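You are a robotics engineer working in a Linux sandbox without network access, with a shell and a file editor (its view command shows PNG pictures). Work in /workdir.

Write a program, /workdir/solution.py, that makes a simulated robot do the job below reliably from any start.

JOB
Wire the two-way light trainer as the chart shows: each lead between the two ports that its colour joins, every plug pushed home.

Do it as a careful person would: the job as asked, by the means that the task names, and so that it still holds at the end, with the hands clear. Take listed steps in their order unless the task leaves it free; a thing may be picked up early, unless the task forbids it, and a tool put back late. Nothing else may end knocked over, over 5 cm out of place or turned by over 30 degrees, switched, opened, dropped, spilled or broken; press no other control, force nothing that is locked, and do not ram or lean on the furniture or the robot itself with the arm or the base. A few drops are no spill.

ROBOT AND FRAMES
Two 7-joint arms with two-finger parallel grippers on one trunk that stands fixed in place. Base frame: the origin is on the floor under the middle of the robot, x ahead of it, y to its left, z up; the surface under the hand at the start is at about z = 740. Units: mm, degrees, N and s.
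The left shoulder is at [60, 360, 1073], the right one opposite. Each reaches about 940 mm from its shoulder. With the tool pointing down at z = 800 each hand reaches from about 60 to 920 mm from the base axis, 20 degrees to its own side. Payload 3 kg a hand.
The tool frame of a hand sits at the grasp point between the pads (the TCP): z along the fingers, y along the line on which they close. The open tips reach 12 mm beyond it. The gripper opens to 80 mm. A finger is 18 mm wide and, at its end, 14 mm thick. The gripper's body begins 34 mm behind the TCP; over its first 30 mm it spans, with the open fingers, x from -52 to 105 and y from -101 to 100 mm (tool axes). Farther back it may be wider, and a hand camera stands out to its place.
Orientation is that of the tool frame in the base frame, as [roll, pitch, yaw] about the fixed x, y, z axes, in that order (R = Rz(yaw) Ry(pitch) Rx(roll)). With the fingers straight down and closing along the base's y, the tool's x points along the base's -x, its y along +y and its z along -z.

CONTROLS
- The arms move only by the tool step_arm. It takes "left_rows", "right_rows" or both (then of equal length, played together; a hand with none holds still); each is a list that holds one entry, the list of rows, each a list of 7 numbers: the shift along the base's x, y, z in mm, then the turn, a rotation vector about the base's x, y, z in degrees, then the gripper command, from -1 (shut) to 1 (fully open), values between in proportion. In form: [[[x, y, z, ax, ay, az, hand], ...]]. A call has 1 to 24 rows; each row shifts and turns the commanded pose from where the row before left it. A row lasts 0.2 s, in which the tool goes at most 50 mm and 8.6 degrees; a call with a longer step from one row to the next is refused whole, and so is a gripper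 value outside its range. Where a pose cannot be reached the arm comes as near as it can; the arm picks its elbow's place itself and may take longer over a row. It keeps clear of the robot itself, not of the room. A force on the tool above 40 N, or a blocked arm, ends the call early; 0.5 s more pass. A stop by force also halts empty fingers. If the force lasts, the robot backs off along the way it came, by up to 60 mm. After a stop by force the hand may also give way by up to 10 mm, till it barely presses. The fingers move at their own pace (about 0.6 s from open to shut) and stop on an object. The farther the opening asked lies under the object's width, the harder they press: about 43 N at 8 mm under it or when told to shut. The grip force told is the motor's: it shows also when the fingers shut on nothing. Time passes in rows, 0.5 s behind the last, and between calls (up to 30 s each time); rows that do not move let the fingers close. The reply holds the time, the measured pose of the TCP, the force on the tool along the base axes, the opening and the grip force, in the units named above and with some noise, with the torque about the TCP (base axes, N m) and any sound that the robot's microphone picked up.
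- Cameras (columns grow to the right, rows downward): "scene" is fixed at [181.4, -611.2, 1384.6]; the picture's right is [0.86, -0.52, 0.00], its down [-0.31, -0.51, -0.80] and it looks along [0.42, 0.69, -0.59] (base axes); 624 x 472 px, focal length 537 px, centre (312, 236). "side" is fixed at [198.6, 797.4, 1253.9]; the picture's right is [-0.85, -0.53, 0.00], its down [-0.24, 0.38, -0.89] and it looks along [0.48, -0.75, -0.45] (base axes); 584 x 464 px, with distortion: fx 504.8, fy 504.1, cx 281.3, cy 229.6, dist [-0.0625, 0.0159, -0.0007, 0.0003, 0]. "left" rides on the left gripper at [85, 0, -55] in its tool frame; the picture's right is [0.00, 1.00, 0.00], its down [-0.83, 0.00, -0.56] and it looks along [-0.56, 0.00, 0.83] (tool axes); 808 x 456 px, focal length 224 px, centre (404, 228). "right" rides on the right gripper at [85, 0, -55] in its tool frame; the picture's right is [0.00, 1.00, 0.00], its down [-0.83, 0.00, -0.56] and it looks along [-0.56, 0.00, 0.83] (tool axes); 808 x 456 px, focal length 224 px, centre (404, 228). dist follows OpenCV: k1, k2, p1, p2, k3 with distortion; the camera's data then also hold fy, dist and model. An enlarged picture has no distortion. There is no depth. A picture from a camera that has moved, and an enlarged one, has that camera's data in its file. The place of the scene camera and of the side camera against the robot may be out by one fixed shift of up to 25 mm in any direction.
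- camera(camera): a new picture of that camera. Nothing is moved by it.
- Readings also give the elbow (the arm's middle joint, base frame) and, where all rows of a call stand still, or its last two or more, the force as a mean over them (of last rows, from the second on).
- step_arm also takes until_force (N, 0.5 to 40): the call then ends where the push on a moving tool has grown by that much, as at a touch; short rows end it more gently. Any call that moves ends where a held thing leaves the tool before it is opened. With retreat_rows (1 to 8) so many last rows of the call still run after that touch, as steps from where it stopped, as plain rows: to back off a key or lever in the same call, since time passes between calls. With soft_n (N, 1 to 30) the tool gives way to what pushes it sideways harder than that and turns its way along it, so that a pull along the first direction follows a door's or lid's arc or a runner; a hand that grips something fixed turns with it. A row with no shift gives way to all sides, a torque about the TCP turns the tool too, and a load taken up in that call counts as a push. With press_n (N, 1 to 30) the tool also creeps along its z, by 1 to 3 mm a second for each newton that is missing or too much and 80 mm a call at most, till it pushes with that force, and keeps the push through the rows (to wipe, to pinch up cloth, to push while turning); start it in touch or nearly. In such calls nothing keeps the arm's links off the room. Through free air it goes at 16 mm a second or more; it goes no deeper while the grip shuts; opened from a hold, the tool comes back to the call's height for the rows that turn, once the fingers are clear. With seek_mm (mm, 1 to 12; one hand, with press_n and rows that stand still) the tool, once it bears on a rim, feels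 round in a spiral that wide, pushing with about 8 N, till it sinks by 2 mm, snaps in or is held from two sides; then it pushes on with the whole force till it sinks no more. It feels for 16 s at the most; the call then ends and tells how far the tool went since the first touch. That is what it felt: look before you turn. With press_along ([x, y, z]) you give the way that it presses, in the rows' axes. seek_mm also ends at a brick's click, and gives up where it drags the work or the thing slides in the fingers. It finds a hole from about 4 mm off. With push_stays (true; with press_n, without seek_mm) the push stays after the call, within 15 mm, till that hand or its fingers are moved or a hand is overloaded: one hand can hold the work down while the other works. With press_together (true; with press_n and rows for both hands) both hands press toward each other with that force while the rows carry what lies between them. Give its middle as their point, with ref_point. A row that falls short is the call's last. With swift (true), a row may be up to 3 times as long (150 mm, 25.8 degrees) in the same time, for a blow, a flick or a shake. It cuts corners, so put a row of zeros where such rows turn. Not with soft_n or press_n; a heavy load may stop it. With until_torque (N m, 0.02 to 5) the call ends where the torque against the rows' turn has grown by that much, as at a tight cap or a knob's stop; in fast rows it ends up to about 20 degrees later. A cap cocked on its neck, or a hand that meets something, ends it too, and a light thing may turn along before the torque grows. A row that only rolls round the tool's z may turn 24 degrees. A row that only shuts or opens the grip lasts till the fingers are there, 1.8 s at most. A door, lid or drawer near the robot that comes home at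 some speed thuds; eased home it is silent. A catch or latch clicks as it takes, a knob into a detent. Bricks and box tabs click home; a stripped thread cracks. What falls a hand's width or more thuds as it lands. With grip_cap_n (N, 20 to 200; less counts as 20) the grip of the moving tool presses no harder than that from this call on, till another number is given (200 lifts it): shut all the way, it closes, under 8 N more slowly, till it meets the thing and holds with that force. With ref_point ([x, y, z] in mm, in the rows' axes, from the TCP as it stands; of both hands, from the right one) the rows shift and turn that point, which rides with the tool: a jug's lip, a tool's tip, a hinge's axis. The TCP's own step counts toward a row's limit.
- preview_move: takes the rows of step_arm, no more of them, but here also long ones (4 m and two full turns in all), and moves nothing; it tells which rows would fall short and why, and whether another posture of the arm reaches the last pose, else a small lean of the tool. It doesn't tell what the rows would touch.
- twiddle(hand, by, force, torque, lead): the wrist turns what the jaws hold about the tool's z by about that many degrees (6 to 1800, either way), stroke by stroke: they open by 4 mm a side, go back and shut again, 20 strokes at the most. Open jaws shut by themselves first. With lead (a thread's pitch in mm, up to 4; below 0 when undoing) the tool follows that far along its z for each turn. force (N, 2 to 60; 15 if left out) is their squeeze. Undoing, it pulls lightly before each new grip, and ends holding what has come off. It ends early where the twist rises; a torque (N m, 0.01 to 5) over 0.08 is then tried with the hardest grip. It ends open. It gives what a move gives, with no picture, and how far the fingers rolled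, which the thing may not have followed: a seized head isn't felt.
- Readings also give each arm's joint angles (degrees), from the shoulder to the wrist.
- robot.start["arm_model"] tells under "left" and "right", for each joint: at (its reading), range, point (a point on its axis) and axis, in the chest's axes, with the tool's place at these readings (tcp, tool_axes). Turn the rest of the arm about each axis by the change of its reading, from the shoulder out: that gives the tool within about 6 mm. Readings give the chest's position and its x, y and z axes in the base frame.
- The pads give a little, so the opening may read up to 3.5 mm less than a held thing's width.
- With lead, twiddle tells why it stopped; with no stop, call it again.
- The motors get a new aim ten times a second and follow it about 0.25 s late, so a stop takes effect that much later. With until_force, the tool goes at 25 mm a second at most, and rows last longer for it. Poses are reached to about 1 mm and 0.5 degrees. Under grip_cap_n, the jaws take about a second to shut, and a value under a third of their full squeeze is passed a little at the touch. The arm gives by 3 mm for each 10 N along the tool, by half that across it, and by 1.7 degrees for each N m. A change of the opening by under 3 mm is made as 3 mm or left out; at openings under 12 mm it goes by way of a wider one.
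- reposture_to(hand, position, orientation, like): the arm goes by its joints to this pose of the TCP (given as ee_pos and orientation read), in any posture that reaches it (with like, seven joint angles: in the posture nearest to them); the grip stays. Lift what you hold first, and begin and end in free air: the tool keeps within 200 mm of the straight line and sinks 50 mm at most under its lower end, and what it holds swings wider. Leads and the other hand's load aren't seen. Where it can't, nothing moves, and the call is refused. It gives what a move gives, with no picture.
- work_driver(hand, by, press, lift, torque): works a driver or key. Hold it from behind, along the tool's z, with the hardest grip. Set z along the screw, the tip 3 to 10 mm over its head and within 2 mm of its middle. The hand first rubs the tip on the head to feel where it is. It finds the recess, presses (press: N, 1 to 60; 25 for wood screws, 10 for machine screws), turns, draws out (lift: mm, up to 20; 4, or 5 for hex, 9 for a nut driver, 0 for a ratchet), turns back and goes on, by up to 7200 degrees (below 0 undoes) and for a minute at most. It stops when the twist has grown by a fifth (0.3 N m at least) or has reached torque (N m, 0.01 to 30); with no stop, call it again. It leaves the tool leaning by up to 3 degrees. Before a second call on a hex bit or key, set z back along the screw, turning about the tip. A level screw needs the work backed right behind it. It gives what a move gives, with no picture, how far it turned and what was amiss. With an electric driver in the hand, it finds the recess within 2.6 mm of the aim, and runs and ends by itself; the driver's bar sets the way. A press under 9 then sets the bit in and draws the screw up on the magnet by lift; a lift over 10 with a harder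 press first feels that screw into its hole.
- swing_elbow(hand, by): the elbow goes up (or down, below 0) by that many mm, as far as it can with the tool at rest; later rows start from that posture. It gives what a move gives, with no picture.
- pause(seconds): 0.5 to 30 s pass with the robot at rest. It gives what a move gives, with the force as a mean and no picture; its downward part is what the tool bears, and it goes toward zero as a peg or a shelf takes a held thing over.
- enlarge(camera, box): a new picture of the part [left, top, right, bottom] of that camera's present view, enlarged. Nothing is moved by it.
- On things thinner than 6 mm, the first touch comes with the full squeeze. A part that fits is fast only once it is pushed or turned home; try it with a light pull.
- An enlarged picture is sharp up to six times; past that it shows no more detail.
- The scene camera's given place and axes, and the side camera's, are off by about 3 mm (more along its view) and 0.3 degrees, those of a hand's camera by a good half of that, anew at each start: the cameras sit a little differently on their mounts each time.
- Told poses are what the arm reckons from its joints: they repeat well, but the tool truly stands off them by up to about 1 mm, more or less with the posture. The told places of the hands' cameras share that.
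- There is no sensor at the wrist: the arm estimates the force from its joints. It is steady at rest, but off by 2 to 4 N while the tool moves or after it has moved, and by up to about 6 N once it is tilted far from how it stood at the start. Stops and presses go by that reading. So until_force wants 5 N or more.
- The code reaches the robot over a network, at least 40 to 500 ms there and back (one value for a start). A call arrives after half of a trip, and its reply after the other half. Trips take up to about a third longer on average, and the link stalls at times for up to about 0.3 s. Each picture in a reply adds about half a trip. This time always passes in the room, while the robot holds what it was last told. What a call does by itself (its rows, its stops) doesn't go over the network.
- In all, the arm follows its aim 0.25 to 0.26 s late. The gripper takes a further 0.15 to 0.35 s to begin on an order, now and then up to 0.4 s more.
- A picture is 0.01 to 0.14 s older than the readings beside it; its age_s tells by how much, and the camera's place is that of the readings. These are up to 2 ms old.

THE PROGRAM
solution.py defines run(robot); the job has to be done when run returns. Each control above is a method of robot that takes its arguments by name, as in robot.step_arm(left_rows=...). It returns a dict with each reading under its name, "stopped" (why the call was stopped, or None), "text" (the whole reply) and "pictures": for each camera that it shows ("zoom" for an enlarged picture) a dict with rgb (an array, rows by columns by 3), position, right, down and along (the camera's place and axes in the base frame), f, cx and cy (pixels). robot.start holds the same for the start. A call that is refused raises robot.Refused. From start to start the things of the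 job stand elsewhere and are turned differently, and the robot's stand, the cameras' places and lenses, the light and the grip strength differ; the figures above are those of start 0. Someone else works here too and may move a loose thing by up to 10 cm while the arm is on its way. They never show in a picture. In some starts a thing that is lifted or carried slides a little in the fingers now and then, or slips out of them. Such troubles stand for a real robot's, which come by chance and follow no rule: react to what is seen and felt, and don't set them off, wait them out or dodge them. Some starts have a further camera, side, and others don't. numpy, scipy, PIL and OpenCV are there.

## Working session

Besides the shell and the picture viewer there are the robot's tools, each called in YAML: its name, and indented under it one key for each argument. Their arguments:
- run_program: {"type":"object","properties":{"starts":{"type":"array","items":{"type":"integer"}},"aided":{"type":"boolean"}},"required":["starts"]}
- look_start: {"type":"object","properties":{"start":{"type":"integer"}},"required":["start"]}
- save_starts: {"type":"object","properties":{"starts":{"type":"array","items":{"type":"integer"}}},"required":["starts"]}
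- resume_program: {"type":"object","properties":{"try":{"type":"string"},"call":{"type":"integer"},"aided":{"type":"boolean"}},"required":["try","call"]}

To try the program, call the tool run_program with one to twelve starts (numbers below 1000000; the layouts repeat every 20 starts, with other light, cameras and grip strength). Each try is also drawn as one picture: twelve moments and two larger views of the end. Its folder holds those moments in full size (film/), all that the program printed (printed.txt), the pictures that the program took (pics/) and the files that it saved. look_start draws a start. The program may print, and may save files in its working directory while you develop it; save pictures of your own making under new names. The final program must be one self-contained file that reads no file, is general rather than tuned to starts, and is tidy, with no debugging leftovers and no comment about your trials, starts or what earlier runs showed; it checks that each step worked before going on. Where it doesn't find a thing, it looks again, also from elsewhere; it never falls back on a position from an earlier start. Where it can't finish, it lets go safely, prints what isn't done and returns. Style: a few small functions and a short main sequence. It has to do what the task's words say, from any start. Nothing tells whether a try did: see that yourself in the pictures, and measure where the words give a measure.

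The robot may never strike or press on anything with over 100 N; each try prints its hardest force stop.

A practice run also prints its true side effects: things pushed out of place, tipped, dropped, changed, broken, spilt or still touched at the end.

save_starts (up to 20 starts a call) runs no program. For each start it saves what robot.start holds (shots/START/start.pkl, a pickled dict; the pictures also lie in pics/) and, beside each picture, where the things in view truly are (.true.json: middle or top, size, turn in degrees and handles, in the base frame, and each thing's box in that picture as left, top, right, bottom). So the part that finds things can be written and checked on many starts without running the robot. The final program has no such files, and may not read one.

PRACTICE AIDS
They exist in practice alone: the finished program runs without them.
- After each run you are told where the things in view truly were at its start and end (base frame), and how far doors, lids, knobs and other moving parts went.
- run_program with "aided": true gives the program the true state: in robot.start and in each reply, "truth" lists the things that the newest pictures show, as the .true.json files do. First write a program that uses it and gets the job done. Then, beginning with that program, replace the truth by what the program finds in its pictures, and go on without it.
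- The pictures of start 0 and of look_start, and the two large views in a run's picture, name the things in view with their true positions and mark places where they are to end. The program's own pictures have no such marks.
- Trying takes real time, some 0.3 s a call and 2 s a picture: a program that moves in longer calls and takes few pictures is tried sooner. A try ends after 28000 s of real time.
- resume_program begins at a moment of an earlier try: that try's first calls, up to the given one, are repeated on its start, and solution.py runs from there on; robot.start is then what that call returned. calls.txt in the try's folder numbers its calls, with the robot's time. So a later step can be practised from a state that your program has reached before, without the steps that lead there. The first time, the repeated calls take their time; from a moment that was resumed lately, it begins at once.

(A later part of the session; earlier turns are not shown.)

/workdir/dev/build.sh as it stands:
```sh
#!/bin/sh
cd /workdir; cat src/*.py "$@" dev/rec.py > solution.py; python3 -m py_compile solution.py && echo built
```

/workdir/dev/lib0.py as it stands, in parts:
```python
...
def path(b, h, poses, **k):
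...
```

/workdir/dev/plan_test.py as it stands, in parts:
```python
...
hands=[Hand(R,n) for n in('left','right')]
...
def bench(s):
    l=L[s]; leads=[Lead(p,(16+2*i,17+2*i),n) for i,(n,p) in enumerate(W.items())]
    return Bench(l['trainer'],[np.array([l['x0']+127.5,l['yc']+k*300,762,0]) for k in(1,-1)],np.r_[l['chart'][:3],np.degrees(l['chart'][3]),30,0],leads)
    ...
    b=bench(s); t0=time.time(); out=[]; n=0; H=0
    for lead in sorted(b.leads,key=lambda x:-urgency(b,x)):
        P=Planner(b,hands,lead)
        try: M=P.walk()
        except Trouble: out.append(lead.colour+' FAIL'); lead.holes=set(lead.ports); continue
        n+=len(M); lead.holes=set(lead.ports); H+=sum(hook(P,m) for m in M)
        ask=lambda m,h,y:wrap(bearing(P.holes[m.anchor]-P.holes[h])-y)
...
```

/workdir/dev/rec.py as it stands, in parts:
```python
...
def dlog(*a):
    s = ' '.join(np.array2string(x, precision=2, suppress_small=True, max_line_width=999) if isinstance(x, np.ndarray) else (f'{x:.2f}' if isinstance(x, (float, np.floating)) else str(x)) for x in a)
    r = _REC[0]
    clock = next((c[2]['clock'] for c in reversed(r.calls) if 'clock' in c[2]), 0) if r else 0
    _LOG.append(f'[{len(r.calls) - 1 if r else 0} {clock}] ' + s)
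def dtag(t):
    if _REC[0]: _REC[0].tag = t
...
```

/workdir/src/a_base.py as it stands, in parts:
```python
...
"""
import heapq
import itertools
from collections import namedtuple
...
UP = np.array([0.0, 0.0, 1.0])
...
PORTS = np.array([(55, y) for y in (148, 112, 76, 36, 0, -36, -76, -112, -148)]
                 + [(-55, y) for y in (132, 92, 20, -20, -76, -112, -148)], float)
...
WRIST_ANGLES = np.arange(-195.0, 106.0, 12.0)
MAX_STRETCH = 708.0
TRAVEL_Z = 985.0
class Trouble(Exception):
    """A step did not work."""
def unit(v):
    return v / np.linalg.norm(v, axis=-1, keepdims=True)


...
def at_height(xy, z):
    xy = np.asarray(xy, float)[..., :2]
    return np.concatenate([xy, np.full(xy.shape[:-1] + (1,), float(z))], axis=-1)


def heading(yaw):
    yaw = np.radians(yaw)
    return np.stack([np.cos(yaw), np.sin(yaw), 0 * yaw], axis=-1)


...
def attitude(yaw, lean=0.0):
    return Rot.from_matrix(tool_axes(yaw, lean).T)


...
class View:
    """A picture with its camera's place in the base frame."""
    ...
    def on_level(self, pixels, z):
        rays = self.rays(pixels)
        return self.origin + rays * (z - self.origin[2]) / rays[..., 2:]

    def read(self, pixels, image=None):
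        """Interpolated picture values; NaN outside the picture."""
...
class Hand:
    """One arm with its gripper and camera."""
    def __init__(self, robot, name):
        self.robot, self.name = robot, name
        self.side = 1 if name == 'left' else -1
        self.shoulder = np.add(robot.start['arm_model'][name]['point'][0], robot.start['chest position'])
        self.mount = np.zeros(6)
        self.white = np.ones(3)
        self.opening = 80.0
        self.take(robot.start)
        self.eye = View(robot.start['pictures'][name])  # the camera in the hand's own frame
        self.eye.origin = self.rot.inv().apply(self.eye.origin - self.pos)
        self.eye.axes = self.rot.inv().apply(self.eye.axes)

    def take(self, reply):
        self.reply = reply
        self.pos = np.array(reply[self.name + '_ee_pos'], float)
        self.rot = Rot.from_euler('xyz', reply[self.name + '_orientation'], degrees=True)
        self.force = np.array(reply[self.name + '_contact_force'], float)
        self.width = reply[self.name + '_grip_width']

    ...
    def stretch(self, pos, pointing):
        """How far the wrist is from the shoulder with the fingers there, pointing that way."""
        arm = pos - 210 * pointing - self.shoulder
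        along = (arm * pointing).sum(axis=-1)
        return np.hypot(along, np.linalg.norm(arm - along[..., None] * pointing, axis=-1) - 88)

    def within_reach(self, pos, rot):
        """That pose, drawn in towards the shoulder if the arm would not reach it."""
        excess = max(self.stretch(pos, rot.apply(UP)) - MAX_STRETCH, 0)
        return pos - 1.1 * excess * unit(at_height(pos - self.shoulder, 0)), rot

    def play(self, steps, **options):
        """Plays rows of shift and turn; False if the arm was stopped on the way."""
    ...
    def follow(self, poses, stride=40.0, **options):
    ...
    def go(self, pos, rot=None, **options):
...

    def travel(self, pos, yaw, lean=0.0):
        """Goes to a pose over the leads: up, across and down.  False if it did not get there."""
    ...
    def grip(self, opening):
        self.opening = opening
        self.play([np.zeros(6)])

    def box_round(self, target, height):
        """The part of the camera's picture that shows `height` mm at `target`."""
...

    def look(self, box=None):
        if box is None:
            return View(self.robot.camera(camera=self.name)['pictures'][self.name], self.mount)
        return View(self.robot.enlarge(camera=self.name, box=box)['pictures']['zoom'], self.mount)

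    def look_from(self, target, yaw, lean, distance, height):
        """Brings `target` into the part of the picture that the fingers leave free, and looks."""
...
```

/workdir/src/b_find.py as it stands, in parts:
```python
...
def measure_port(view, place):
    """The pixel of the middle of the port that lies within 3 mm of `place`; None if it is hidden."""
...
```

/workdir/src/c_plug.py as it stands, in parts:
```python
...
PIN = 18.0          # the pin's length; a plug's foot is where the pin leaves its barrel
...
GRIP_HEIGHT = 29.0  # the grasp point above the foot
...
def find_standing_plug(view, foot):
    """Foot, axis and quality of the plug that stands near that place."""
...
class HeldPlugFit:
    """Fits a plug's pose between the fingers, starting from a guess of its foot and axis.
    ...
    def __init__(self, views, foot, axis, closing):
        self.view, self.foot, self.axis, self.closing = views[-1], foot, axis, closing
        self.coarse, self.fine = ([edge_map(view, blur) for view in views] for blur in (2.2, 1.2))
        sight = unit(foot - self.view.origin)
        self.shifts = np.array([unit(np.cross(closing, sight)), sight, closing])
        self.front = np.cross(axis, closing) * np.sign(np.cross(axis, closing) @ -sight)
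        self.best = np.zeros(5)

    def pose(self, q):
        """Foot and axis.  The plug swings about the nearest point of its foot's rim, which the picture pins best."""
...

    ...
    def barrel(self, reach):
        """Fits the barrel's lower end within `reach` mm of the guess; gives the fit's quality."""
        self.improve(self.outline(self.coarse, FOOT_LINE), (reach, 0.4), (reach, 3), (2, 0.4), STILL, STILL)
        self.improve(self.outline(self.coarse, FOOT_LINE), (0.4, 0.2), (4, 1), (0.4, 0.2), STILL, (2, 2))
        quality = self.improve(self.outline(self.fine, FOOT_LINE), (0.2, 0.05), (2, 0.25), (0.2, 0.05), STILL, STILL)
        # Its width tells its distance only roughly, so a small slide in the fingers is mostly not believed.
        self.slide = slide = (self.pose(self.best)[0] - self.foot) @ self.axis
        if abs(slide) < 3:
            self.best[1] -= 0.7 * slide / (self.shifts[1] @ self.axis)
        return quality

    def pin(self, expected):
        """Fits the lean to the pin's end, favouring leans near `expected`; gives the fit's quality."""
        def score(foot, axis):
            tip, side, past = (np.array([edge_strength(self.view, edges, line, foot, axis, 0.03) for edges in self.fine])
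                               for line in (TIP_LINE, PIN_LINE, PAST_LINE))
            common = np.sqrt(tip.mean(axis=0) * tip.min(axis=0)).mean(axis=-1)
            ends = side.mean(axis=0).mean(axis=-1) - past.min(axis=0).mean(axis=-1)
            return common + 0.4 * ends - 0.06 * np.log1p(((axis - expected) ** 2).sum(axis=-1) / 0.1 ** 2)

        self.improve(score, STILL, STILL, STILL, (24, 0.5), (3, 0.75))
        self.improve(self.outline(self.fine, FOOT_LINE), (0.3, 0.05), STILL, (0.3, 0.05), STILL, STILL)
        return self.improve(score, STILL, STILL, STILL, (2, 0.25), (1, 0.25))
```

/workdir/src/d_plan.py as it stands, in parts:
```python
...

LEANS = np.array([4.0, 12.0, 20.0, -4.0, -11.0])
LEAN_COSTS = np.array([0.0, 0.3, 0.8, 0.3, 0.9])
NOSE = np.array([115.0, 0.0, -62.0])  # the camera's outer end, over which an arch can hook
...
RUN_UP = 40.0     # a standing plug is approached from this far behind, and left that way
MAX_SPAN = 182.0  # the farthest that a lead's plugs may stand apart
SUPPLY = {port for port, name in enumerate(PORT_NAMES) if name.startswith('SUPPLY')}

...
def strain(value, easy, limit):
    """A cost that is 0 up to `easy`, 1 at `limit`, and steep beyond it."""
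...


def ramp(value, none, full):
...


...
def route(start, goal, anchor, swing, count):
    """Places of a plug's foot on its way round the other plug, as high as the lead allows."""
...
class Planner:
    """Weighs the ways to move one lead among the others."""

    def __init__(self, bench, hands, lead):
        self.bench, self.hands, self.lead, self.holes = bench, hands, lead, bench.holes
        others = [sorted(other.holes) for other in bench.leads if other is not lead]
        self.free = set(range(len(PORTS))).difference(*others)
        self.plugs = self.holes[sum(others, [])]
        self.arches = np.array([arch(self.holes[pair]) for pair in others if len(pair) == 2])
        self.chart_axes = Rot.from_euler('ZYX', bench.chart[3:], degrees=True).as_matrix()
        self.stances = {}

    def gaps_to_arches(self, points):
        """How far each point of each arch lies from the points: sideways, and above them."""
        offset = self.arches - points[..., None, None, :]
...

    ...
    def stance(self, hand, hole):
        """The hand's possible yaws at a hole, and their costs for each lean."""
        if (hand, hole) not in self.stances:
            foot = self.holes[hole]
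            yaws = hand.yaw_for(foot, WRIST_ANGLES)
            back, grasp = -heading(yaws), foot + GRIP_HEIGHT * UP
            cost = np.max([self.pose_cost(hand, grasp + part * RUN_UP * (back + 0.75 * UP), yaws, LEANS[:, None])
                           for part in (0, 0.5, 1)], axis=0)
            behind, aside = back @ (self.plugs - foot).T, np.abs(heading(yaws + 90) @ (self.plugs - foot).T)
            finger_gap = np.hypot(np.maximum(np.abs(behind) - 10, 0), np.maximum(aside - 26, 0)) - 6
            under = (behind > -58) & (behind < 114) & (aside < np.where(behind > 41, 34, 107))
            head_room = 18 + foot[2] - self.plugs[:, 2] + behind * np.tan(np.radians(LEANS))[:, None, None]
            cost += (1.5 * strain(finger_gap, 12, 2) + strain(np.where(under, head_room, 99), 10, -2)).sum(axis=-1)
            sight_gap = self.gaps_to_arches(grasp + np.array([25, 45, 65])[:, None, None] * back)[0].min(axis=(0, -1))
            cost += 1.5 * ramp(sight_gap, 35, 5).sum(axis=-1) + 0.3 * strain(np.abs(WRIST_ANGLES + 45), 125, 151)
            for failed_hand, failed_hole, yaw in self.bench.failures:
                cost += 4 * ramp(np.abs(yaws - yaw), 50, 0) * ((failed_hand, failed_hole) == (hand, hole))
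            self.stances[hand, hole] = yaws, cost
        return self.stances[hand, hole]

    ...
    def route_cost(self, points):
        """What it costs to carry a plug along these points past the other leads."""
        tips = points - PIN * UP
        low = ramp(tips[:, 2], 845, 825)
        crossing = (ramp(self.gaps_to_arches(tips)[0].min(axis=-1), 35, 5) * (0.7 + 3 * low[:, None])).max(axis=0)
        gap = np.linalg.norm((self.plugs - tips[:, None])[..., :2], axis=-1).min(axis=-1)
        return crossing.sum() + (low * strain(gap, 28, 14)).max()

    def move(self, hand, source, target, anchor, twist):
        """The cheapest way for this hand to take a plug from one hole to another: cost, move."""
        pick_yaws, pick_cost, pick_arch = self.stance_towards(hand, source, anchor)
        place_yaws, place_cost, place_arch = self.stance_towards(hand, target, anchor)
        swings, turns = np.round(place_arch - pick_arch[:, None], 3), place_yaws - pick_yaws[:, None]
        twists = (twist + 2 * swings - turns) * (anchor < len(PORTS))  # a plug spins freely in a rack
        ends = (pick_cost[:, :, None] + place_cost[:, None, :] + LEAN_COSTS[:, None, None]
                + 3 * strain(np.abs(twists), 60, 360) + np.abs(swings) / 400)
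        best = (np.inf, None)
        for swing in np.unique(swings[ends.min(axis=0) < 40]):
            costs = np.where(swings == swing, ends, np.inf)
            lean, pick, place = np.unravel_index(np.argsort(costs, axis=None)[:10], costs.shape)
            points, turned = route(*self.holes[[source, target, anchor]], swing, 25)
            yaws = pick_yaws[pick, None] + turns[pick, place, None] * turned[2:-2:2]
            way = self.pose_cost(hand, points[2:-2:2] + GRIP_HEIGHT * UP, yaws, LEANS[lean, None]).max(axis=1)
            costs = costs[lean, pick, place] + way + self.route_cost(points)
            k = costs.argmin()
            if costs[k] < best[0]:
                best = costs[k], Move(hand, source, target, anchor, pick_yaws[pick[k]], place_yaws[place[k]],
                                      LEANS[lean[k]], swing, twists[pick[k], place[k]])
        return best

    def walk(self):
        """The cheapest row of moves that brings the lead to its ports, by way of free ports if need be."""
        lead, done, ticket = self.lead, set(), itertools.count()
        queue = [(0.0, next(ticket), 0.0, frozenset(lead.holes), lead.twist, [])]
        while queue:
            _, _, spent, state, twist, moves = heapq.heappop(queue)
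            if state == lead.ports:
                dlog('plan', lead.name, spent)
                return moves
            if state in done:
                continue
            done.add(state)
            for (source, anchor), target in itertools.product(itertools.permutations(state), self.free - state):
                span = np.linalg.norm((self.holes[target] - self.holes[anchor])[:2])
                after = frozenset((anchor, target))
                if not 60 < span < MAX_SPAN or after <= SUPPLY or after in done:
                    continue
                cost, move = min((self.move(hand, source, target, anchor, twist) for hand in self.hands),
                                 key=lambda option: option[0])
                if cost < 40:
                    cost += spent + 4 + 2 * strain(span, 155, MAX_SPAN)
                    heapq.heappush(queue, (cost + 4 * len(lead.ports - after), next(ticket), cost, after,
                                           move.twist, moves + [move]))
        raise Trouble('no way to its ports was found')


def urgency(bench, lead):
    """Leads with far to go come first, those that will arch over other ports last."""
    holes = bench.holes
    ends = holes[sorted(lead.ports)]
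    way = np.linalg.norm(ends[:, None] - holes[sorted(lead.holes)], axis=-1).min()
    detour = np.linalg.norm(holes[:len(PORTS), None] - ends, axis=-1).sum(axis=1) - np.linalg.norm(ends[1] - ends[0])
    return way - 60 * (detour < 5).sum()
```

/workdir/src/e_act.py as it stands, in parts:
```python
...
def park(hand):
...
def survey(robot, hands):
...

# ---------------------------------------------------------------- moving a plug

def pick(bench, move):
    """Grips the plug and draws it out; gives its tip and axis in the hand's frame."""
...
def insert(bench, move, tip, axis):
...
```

```bash
cd /workdir && python3 - <<'EOF'
p='src/d_plan.py'; s=open(p).read()
old=s[s.index("        tips = points - PIN * UP\n"):s.index("    def move(self")]
new='''        tips = points - PIN * UP
        gap, above = self.gaps_to_arches(tips)
        crossing = ramp(gap.min(axis=-1), 35, 5) * (0.7 + 3 * ramp(above[..., 0], 10, 30))
        offset = self.plugs - tips[:, None]
        grazing = ramp(offset[..., 2], -62, -50) * strain(np.hypot(offset[..., 0], offset[..., 1]), 28, 14)
        return crossing.max(axis=0).sum() + grazing.max()

'''
s=s.replace(old,new)
s=s.replace("LEANS = np.array([4.0, 12.0, 20.0, -4.0, -11.0])\nLEAN_COSTS = np.array([0.0, 0.3, 0.8, 0.3, 0.9])","LEANS = np.array([4.0, 11.0, 18.0, 24.0, -4.0, -11.0])\nLEAN_COSTS = np.array([0.0, 0.3, 1.0, 3.0, 0.3, 0.9])")
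s=s.replace("MAX_SPAN = 182.0","MAX_SPAN = 196.0").replace("2 * strain(span, 155, MAX_SPAN)","5 * strain(span, 155, MAX_SPAN)")
s=s.replace("""            cost += 1.5 * ramp(sight_gap, 35, 5).sum(axis=-1) + 0.3""","""            cost += 3 * ramp(self.gaps_to_arches(foot)[0].min(axis=-1), 30, 15).sum()
            cost += 1.5 * ramp(sight_gap, 35, 5).sum(axis=-1) + 0.3""")
open(p,'w').write(s)
p='src/a_base.py'; s=open(p).read()
s=s.replace("MAX_STRETCH = 708.0","MAX_STRETCH = 712.0")
open(p,'w').write(s)
EOF
python3 - <<'EOF'
import sys; sys.path.insert(0,'/workdir/dev')
from plan_test import *
for pos,o in (([812.1, 169.6, 815.9],[179.6, -10.5, 127.4]),([789.5, 147.4, 984.8],[-180.0, -10.9, 135.1])):
    print(hands[0].stretch(np.array(pos),Rot.from_euler('xyz',o,degrees=True).apply(UP)))
EOF
python3 dev/plan_test.py q $(seq 0 19)
```

```text
719.2348027013735
720.5131253547717
0 18 1s hook 0.0 bla3:4.0 blu3:5.6 yel2:6.1 red2:1.8 bro2:2.8 gre2:25.9 ora2:3.8 pur2:4.0
1 19 2s hook 1.0 bla3:2.4 blu3:6.5 yel3:24.8 bro2:1.4 red2:2.8 gre2:14.4 ora2:3.9 pur2:4.6
2 18 1s hook 0.1 bla3:5.2 blu3:5.5 yel2:9.0 bro2:1.2 red2:2.8 gre2:20.2 ora2:3.5 pur2:4.0
3 18 2s hook 0.3 bla3:5.8 blu3:8.0 yel2:4.4 red2:1.8 bro2:3.7 gre2:19.5 ora2:3.5 pur2:5.8
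4 19 2s hook 0.1 bla3:2.8 blu4:4.5 yel2:3.5 red2:2.3 bro2:2.3 gre2:17.8 pur2:5.5 ora2:2.4
5 18 2s hook 0.2 bla3:5.3 blu3:7.4 yel2:6.6 bro2:2.9 red2:2.8 gre2:16.6 ora2:3.6 pur2:5.7
6 18 1s hook 0.1 bla3:4.7 blu3:5.8 yel2:8.2 bro2:3.0 red2:3.7 gre2:36.3 ora2:3.4 pur2:4.6
7 18 2s hook 0.1 bla3:3.7 blu3:7.1 yel2:4.5 red2:2.2 gre2:12.8 bro2:3.1 ora2:3.7 pur2:4.6
8 20 2s hook 0.2 bla3:4.1 blu4:5.4 yel2:4.2 red2:2.0 gre3:11.9 bro2:3.7 ora2:3.0 pur2:4.6
9 19 2s hook 0.1 bla3:2.3 blu4:4.6 yel2:4.5 bro2:1.8 red2:7.0 gre2:14.4 pur2:4.9 ora2:2.4
10 20 2s hook 0.0 bla3:4.0 blu4:5.1 yel2:4.0 red2:1.9 gre3:10.6 bro2:3.2 ora2:2.9 pur2:4.8
11 19 2s hook 0.2 bla3:2.6 blu3:7.0 yel3:3.1 bro2:1.2 red2:2.5 gre2:15.8 ora2:3.4 pur2:5.0
12 21 2s hook 0.2 bla4:3.6 blu4:7.2 red2:2.1 yel2:10.6 gre3:11.8 bro2:25.4 ora2:3.2 pur2:6.7
13 18 1s hook 0.1 bla3:4.4 blu3:5.5 yel2:6.6 bro2:1.2 red2:2.8 gre2:17.8 ora2:3.7 pur2:4.3
14 19 2s hook 0.1 bla3:5.7 blu4:4.6 yel2:3.7 red2:2.0 bro2:3.2 gre2:16.8 pur2:6.6 ora2:2.5
15 19 2s hook 0.2 bla3:6.7 blu4:4.6 red2:3.1 yel2:4.1 bro2:3.5 gre2:24.6 pur2:7.3 ora2:2.6
16 21 2s hook 0.3 bla4:1.8 blu4:4.5 red2:3.3 gre3:8.7 bro2:3.0 yel2:3.8 ora2:3.1 pur2:7.3
17 19 1s hook 0.2 bla3:3.1 blu3:7.7 yel3:2.8 bro2:1.4 red2:3.2 gre2:14.0 ora2:3.2 pur2:7.2
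18 18 2s hook 0.4 bla3:4.7 blu3:7.8 yel2:3.6 red2:2.2 bro2:2.5 gre2:18.2 ora2:3.5 pur2:6.5
19 19 1s hook 0.5 bla3:2.7 blu3:7.3 yel3:3.1 bro2:2.5 red2:4.1 gre2:14.7 ora2:3.4 pur2:7.3
```

```bash
cd /workdir && cat > dev/order.py <<'EOF'
import sys; sys.path.insert(0,'dev')
from plan_test import *
import functools
for s in map(int,sys.argv[1:]):
    b=bench(s); home=[set(l.holes) for l in b.leads]; t0=time.time()
    @functools.cache
    def cost(i,done):
        for k,l in enumerate(b.leads): l.holes=set(l.ports) if k in done else set(home[k])
        try: M=Planner(b,hands,b.leads[i]).walk()
        except Trouble: return 99,0
        return costs[-1],len(M)
    total=lambda o:sum(cost(i,frozenset(o[:k]))[0] for k,i in enumerate(o))
    o=sorted(range(8),key=lambda i:-urgency(b,b.leads[i])); first=total(o)
    while True:
        C=[]
        for a in range(8):
            for c in range(8):
                q=list(o); q.insert(c,q.pop(a)); C.append(q)
        q=min(C,key=total)
        if total(q)>total(o)-.3: break
        o=q
    print(s,f'{time.time()-t0:.0f}s {first:.0f}>{total(o):.0f}',*[f'{b.leads[i].colour[:3]}{c[1]}:{c[0]-4*c[1]:.1f}' for k,i in enumerate(o) for c in [cost(i,frozenset(o[:k]))]],flush=True)
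EOF
export OMP_NUM_THREADS=1 OPENBLAS_NUM_THREADS=1; (python3 dev/order.py $(seq 0 9) > tmp/o1.txt & python3 dev/order.py $(seq 10 19) > tmp/o2.txt; wait); cat tmp/o1.txt tmp/o2.txt
```

```text
0 41s 126>108 gre2:3.8 blu3:10.5 yel2:4.2 bla3:6.3 bro2:1.1 red2:2.2 ora2:3.8 pur2:4.0
1 33s 137>132 red2:2.2 bla3:2.4 gre2:1.6 bro2:1.4 blu3:14.7 yel3:24.8 ora2:3.9 pur2:4.6
2 33s 123>112 gre2:3.0 blu3:9.3 bla4:3.7 yel2:9.0 bro2:1.2 red2:2.7 ora2:3.5 pur2:4.0
3 32s 124>111 blu3:1.7 yel2:2.2 gre3:8.4 bla4:4.5 bro2:2.3 red2:2.9 pur2:5.9 ora2:2.8
4 38s 117>106 gre2:2.3 blu3:12.6 yel2:1.2 bla3:5.6 red2:2.2 bro2:2.3 pur2:5.5 ora2:2.4
5 35s 123>114 gre2:3.6 blu3:9.9 yel2:4.4 bla4:4.9 red2:1.9 ora2:3.6 pur2:5.7 bro2:4.0
6 32s 142>114 gre2:3.0 blu3:9.6 bla4:3.8 red2:1.7 yel2:8.2 bro2:4.0 ora2:3.4 pur2:4.6
7 38s 114>107 gre2:4.6 blu3:11.4 yel2:2.6 bla3:4.7 bro2:1.1 red2:2.3 ora2:3.7 pur2:4.6
8 36s 119>109 blu3:6.1 gre3:9.2 yel2:2.0 bla3:5.0 bro2:1.8 red2:2.1 pur2:4.6 ora2:2.6
9 35s 118>108 gre2:2.3 blu3:9.9 yel2:2.2 bla4:5.5 red2:2.0 bro2:2.3 pur2:4.9 ora2:2.4
10 37s 117>108 gre2:3.6 blu4:9.6 yel2:2.0 bla3:5.4 bro2:1.9 red2:2.3 ora2:2.9 pur2:4.8
11 37s 117>109 gre2:2.0 blu3:12.1 yel2:4.8 bla3:6.6 bro2:1.2 red2:2.5 pur2:5.0 ora2:2.8
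12 34s 155>145 blu3:4.8 yel2:7.9 bla4:4.6 pur2:6.2 gre3:11.5 bro2:23.8 ora2:2.2 red2:3.5
13 33s 118>110 gre2:3.2 blu3:9.3 yel2:4.5 bla4:4.8 bro2:1.2 red2:2.8 ora2:3.7 pur2:4.3
14 35s 121>111 gre2:3.5 blu3:10.7 yel2:1.7 bla4:4.9 red2:2.0 bro2:3.2 pur2:6.6 ora2:2.5
15 38s 132>113 blu3:3.4 yel2:1.7 bla4:4.5 ora2:2.1 pur2:6.1 gre3:8.8 red2:3.3 bro2:3.5
16 34s 119>111 blu3:1.9 yel2:1.2 bla4:4.4 pur2:6.6 gre3:8.7 bro2:1.4 ora2:2.0 red2:5.2
17 25s 118>113 bla3:3.1 blu3:7.7 yel3:2.8 red2:2.3 pur2:6.5 gre2:10.1 bro2:2.1 ora2:2.6
18 41s 121>109 gre2:3.8 blu3:9.5 yel2:1.4 bla4:4.8 red2:2.1 pur2:6.5 bro2:2.5 ora2:2.8
19 29s 121>114 bla3:2.7 blu3:7.3 yel3:3.1 pur2:6.6 ora2:2.0 red2:2.4 gre2:11.2 bro2:2.8
```

```bash
cd /workdir && python3 - <<'EOF'
p='src/d_plan.py'; s=open(p).read()
s=s.replace('''    """Weighs the ways to move one lead among the others."""

    def __init__(self, bench, hands, lead):
        self.bench, self.hands, self.lead, self.holes = bench, hands, lead, bench.holes
        others = [sorted(other.holes) for other in bench.leads if other is not lead]
''','''    """Weighs the ways to move one lead among the others; those `earlier` are taken to be in their ports."""

    def __init__(self, bench, hands, lead, earlier=()):
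        self.bench, self.hands, self.lead, self.holes = bench, hands, lead, bench.holes
        others = [sorted(other.ports if other in earlier else other.holes) for other in bench.leads if other is not lead]
''')
s=s.replace('''        """The cheapest row of moves that brings the lead to its ports, by way of free ports if need be."""''','''        """The cheapest way to bring the lead to its ports, through free ports if need be: cost, moves."""''')
s=s.replace('''                dlog('plan', lead.name, spent)
                return moves
''','''                return spent, moves
''')
s=s.replace("        raise Trouble('no way to its ports was found')\n","        return NO_WAY, []\n")
s=s.replace("SUPPLY = {","NO_WAY = 200.0    # the cost of a lead that cannot be brought to its ports\nSUPPLY = {")
s=s[:s.index("def urgency")]+'''def best_order(bench, hands):
    """The order of the leads in which they are least in each other's way."""
    @functools.lru_cache(None)
    def cost(lead, earlier):
        return Planner(bench, hands, lead, earlier).walk()[0]

    def total(order):
        return sum(cost(lead, frozenset(order[:place])) for place, lead in enumerate(order))

    def moved(order, lead, place):
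        rest = [other for other in order if other is not lead]
        return rest[:place] + [lead] + rest[place:]

    order = sorted(bench.leads, key=lambda lead: -cost(lead, frozenset()))
    while True:
        better = min((moved(order, lead, place) for lead in order for place in range(len(order))), key=total)
        if total(better) > total(order) - 0.3:
            dlog('order', total(order))
            return order
        order = better
'''
open(p,'w').write(s)
p='src/a_base.py'; s=open(p).read()
s=s.replace("import heapq\n","import functools\nimport heapq\n")
s=s.replace("""        self.opening = 80.0
        self.take(robot.start)""","""        self.opening = 80.0
        self.heard = ''
        self.take(robot.start)""")
s=s.replace("""        self.reply = reply
""","""        self.reply = reply
        self.heard += reply.get('heard') or ''
""")
s=s.replace("""        if box is None:
            return View(self.robot.camera(camera=self.name)['pictures'][self.name], self.mount)
        return View(self.robot.enlarge(camera=self.name, box=box)['pictures']['zoom'], self.mount)
""","""        reply = self.robot.camera(camera=self.name) if box is None else self.robot.enlarge(camera=self.name, box=box)
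        self.heard += reply.get('heard') or ''
        return View(reply['pictures'][self.name if box is None else 'zoom'], self.mount)
""")
open(p,'w').write(s)

p='src/c_plug.py'; s=open(p).read()
old=s[s.index("        # Its width tells its distance"):s.index("    def pin(self")]
new='''        # Its width tells its distance only roughly, so that is believed only where it has clearly slid.
        slide = (self.pose(self.best)[0] - self.foot) @ self.axis
        self.slide = slide
        self.slid = quality > 0.5 and abs(slide) > 4 and abs(self.best[0]) > 3
        if not self.slid:
            self.best[1] -= slide / (self.shifts[1] @ self.axis)
        return quality

'''
s=s.replace(old,new)
s=s.replace("        self.best = np.zeros(5)\n","        self.best, self.slid = np.zeros(5), False\n")
open(p,'w').write(s)

p='src/e_act.py'; s=open(p).read()
open('src/e_survey.py','w').write(s[:s.index("\n\n# ---------------------------------------------------------------- moving a plug")])
EOF
rm src/e_act.py
cat > src/f_act.py <<'EOF'


# ---------------------------------------------------------------- moving a plug

class HeldPlug:
    """A plug between a hand's fingers.  Its tip and axis are given in the base frame and ride with the hand."""

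    def __init__(self, hand, tip, axis):
        self.hand = hand
        self.set(tip, axis)

    def set(self, tip, axis):
        self._tip, self._axis = self.hand.rot.inv().apply([tip - self.hand.pos, axis])
        self._axis = unit(self._axis * [1, 0, 1])

    @property
    def tip(self):
        return self.hand.pos + self.hand.rot.apply(self._tip)

    @property
    def axis(self):
        return self.hand.rot.apply(self._axis)

    def bring(self, place, **options):
        """Brings the tip to `place`, with the plug upright."""
        if not 8 < self.hand.width < 14:
            raise Trouble('the plug is no longer between the fingers')
        rot = Rot.align_vectors([UP], [self.axis])[0] * self.hand.rot
        return self.hand.go(place - rot.apply(self._tip), rot, **options)

    def fit(self, views):
        return HeldPlugFit(views, self.tip + PIN * self.axis, self.axis, self.hand.rot.apply([0, 1, 0]))

    def adopt(self, fit):
        foot, axis = fit.pose(fit.best)
        self.set(foot - PIN * axis, axis)

    def touches(self, z):
        """Corrects its distance from the camera, knowing that the tip rests on the level z."""
        sight = self.tip - self.hand.pos - self.hand.rot.apply(self.hand.eye.origin)
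        self.set(self.tip + sight * (z - self.tip[2]) / sight[2], self.axis)


def pick(bench, move):
    """Grips the plug and draws it out."""
    hand, foot = move.hand, bench.holes[move.source]
    back = -heading(move.pick_yaw)
    hand.opening = 26.0
    dtag('pre')
    if not hand.travel(foot + GRIP_HEIGHT * UP + RUN_UP * (back + 0.75 * UP), move.pick_yaw, move.lean):
        raise Trouble('the hand did not get to the plug')
    seen, axis, quality = find_standing_plug(hand.look(hand.box_round(foot + 15 * UP, 70)), foot)
    dlog('stand', seen - foot, np.degrees(axis[:2]), quality)
    seen = foot if move.source < len(PORTS) else (seen + foot) / 2
    grasp = seen + GRIP_HEIGHT * UP
    dtag('grasp')
    hand.follow([(grasp + 20 * UP + 10 * back, hand.rot), (grasp + 10 * UP, hand.rot), (grasp, hand.rot)], stride=12)
    hand.grip(0)
    dlog('grip', hand.width, hand.force)
    if not 8 < hand.width < 14:
        raise Trouble('the plug was not gripped')
    plug = HeldPlug(hand, seen - PIN * UP, UP)
    dtag('pull')
    if not hand.go(hand.pos + (PIN + 14) * UP, stride=5):
        raise Trouble('the plug did not come out')
    dlog('pulled', hand.width, hand.force, hand.reply['text'].count('heard'))
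    return plug


def carry(bench, move):
    hand, holes = move.hand, bench.holes
    count = int(max(abs(move.place_yaw - move.pick_yaw) / 6.4, abs(move.swing) / 10, 12)) + 2
    points, turned = route(holes[move.source], holes[move.target], holes[move.anchor], move.swing, count)
    yaws = move.pick_yaw + turned * (move.place_yaw - move.pick_yaw)
    dtag('carry')
    if not hand.follow([hand.within_reach(point + GRIP_HEIGHT * UP, attitude(yaw, move.lean))
                        for point, yaw in zip(points, yaws)]):
        raise Trouble('the hand was stopped on its way: %s' % hand.reply['stopped'])
    dlog('carried', hand.width, hand.force)


def aim(plug, port):
    """Measures the held plug and the port in two pictures from different heights; gives the port's place."""
    hand, told = plug.hand, port
    for _ in range(5):
        plug.bring(port + 18 * UP, stride=15)
        dtag('first')
        box = hand.box_round(port + 39 * UP, 70)
        first = hand.look(box)
        fit = plug.fit([first])
        quality = fit.barrel(11)
        if fit.slid:
            dlog('note', 'slid', fit.best, float(fit.slide), quality)
            plug.adopt(fit)
            continue
        pixel = measure_port(first, port)
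        if pixel is not None:
            port = first.on_level(pixel, port[2])
        plug.bring(port + 5 * UP + 1.5 * hand.rot.apply([1, 0, 0]), stride=15)
        dtag('second')
        fit = plug.fit([first, hand.look(box)])
        barrel = fit.barrel(9)
        pin = fit.pin(unit(plug.tip + (PIN + GRIP_HEIGHT) * plug.axis - fit.pose(fit.best)[0]))
        before = plug.tip
        plug.adopt(fit)
        dlog('aim', pixel is not None, port - told, 'q', fit.best, float(fit.slide), barrel, pin, 'tip', plug._tip, np.degrees(np.arcsin(plug._axis[0])))
        if np.linalg.norm(plug.tip - before) < 3 and abs(fit.best[3]) < 4:
            break
    return port


def push_home(plug, port):
    """Pushes the entered plug till it snaps in; where it binds, the hand circles a little while it presses."""
    hand = plug.hand
    hand.heard = hand.heard.replace('snap', '')
    dtag('push')
    hand.go(hand.pos - (PIN + 10 + plug.tip[2] - port[2]) * UP, stride=2.5, until_force=26)
    dlog('push', port[2] - plug.tip[2], bool(hand.reply['stopped']), hand.force, 'snap' in hand.heard)
    for radius, force in ((3.0, 24), (4.0, 26), (5.0, 30)):
        if 'snap' in hand.heard or plug.tip[2] > port[2] - 7:
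            break
        dtag('wiggle')
        spots = radius * heading(np.arange(16) * 30.0) * np.r_[0, 0.5, [1] * 12, 0.5, 0][:, None]
        steps = np.c_[np.diff(spots, axis=0), np.zeros((15, 3))]
        hand.play(np.r_[np.zeros((4, 6)), steps], press_n=force, press_along=[0, 0, -1])
        dlog('push', port[2] - plug.tip[2], bool(hand.reply['stopped']), hand.force, 'snap' in hand.heard)
    return 'snap' in hand.heard


def insert(plug, port):
    hand = plug.hand
    for _ in range(5):
        port = aim(plug, port)
        dtag('enter')
        for _ in range(3):
            plug.bring(port + 3 * UP)
            if np.linalg.norm((plug.tip - port)[:2]) < 0.5:
                break
        plug.bring(port - 7 * UP, stride=2.5, until_force=13)
        depth = port[2] - plug.tip[2]
        dlog('enter', depth, (plug.tip - port)[:2], hand.force)
        if depth > 3 and push_home(plug, port):
            return
        dtag('miss'); hand.look(hand.box_round(port + 20 * UP, 66))
        if not -1.2 < port[2] - plug.tip[2] < 2 and plug.tip[2] > port[2] - 7:
            plug.touches(port[2])
        hand.go(hand.pos + (port[2] + 10 - plug.tip[2]) * UP, stride=6)
    raise Trouble('the plug did not go in')


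def withdraw(hand):
    """Lets go and rises clear of the leads, feeling for any that has caught on a finger or the camera."""
    def glide(*points):
        return hand.follow([hand.within_reach(point, hand.rot) for point in points], stride=10, until_force=7)

    dtag('release')
    hand.grip(24.0)
    back, left, low = -heading(hand.yaw), heading(hand.yaw + 90), hand.pos + 34 * UP
    behind = low + RUN_UP * back
    if glide(low - 10 * UP, low + 10 * back, behind, at_height(behind, TRAVEL_Z)):
        return
    escapes = [-55 * back, 60 * left, -60 * left, 70 * back]
    for shift in 2 * (escapes if hand.pos[2] < low[2] + 30 else escapes[::-1]):
        dlog('note', 'caught', hand.pos - low, hand.force); dtag('caught'); hand.look()
        hand.opening = 60.0
        hand.go(at_height(hand.pos, low[2]), stride=10)
        glide(low + shift)
        if glide(at_height(hand.pos, TRAVEL_Z)):
            return
    raise Trouble('a lead hangs on the hand')


def move_plug(bench, lead, move):
    dlog('MOVE', lead.name, move.hand.name, np.array(move[1:4]), np.array(move[4:]).round())
    plug = pick(bench, move)
    carry(bench, move)
    insert(plug, bench.holes[move.target])
    lead.holes, lead.twist = {move.anchor, move.target}, move.twist
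    withdraw(move.hand)
    dtag('after'); move.hand.look()


def run(robot):
    hands = [Hand(robot, 'left'), Hand(robot, 'right')]
    bench = survey(robot, hands)
    busy = None
    for lead in best_order(bench, hands):
        for move in Planner(bench, hands, lead).walk()[1]:
            if busy not in (None, move.hand):
                park(busy)
            busy = move.hand
            move_plug(bench, lead, move)
    park(busy)
    dtag('end'); hands[0].look_from(bench.trainer[:3], 0, 5, 330, 300); park(hands[0])
    print('done')
EOF
python3 - <<'EOF'
p='/workdir/dev/plan_test.py'; s=open(p).read()
s=s.replace("sorted(b.leads,key=lambda x:-urgency(b,x))","best_order(b,hands)").replace("""        try: M=P.walk()
        except Trouble: out.append(lead.colour+' FAIL'); lead.holes=set(lead.ports); continue
""","""        c,M=P.walk(); costs.append(c)
""")
open(p,'w').write(s)
EOF
dev/build.sh; export OMP_NUM_THREADS=1 OPENBLAS_NUM_THREADS=1; (python3 dev/plan_test.py v 1 9 > tmp/o1.txt & python3 dev/plan_test.py v 12 3 > tmp/o2.txt; wait); cat tmp/o1.txt tmp/o2.txt | grep -E "^[0-9]|yellow|brown|blue|green"
```

```text
built
1 19 52s hook 1.0 
  green 1.6: l r>SE y-92>-224 a2>-34 l4 s-169 t-0 h0.0 | r r>LE y-48>113 a-31>-29 l4 s162 t163 h0.0 
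  brown 1.4: l r>SL y-88>-14 a-2>44 l4 s120 t0 h0.0 | l r>FI y-147>38 a-4>-37 l4 s152 t119 h0.0 
  blue 14.7: r r>U2 y100>209 a-10>27 l4 s146 t0 h0.0 | r r>LN y24>224 a32>39 l4 s207 t215 h0.0 | l U2>SN y52>-137 a31>41 l4 s-180 t44 h0.0 
  yellow 24.8: r r>UC y85>-11 a5>-20 l4 s-121 t-0 h0.0 | r r>D2 y49>-49 a100>24 l-11 s-173 t-249 h1.0 | r UC>U2 y181>125 a-26>48 l4 s18 t-157 h0.0 
9 19 41s hook 0.0 
  green 2.3: l r>SE y-104>71 a14>33 l4 s194 t0 h0.0 | l r>LE y-95>77 a19>22 l4 s174 t177 h0.0 
  blue 9.9: r r>D1 y94>-68 a-4>-34 l4 s-192 t-0 h0.0 | r r>LN y50>236 a27>-2 l4 s156 t127 h0.0 | l D1>SN y40>-70 a13>-12 l4 s-136 t-33 h0.0 
  yellow 2.2: r r>U2 y91>-40 a-1>-13 l4 s-142 t-0 h0.0 | r r>D2 y138>-11 a-10>20 l4 s-119 t-89 h0.0 
  brown 2.3: l r>SL y-94>5 a4>22 l4 s118 t0 h0.0 | l r>FI y-141>46 a-11>-29 l4 s169 t151 h0.0
12 20 34s hook 0.1 
  blue 4.8: r r>D1 y94>-72 a-4>-35 l4 s-197 t-0 h0.0 | r r>LN y47>208 a26>14 l18 s149 t136 h0.0 | l D1>SN y18>-62 a23>-32 l-4 s-136 t-54 h0.1 
  yellow 7.9: r r>U2 y35>-54 a55>8 l-11 s-137 t-0 h0.0 | r r>D2 y165>-3 a-31>-1 l24 s-138 t-107 h0.0 
  green 11.1: l r>FO y-91>54 a1>27 l4 s170 t0 h0.0 | l r>SE y-78>-184 a-22>-8 l18 s-93 t-79 h0.0 | r FO>LE y-24>121 a12>-36 l4 s98 t-28 h0.0 
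  brown 23.8: l r>SL y-42>37 a-48>15 l-11 s142 t0 h0.0 | l r>FI y-195>-27 a66>31 l24 s132 t97 h0.0 
3 20 36s hook 0.1 
  blue 1.7: r r>D1 y93>-69 a-3>-31 l4 s-190 t-0 h0.0 | r r>LN y60>210 a20>11 l4 s141 t132 h0.0 | l D1>SN y27>-76 a14>-19 l4 s-136 t-36 h0.0 
  yellow 2.2: r r>U2 y95>-41 a-5>-3 l4 s-133 t-0 h0.0 | r r>D2 y141>-25 a-4>20 l11 s-141 t-117 h0.0 
  green 8.4: l r>FO y-91>51 a1>22 l4 s163 t0 h0.0 | l r>SE y-91>-138 a-16>-55 l4 s-86 t-125 h0.0 | r FO>LE y-9>112 a-4>-26 l4 s98 t-49 h0.0 
  brown 2.3: l r>SL y-102>47 a12>-3 l4 s134 t0 h0.0 | l r>FI y-148>19 a12>-15 l11 s139 t113 h0.0 
```

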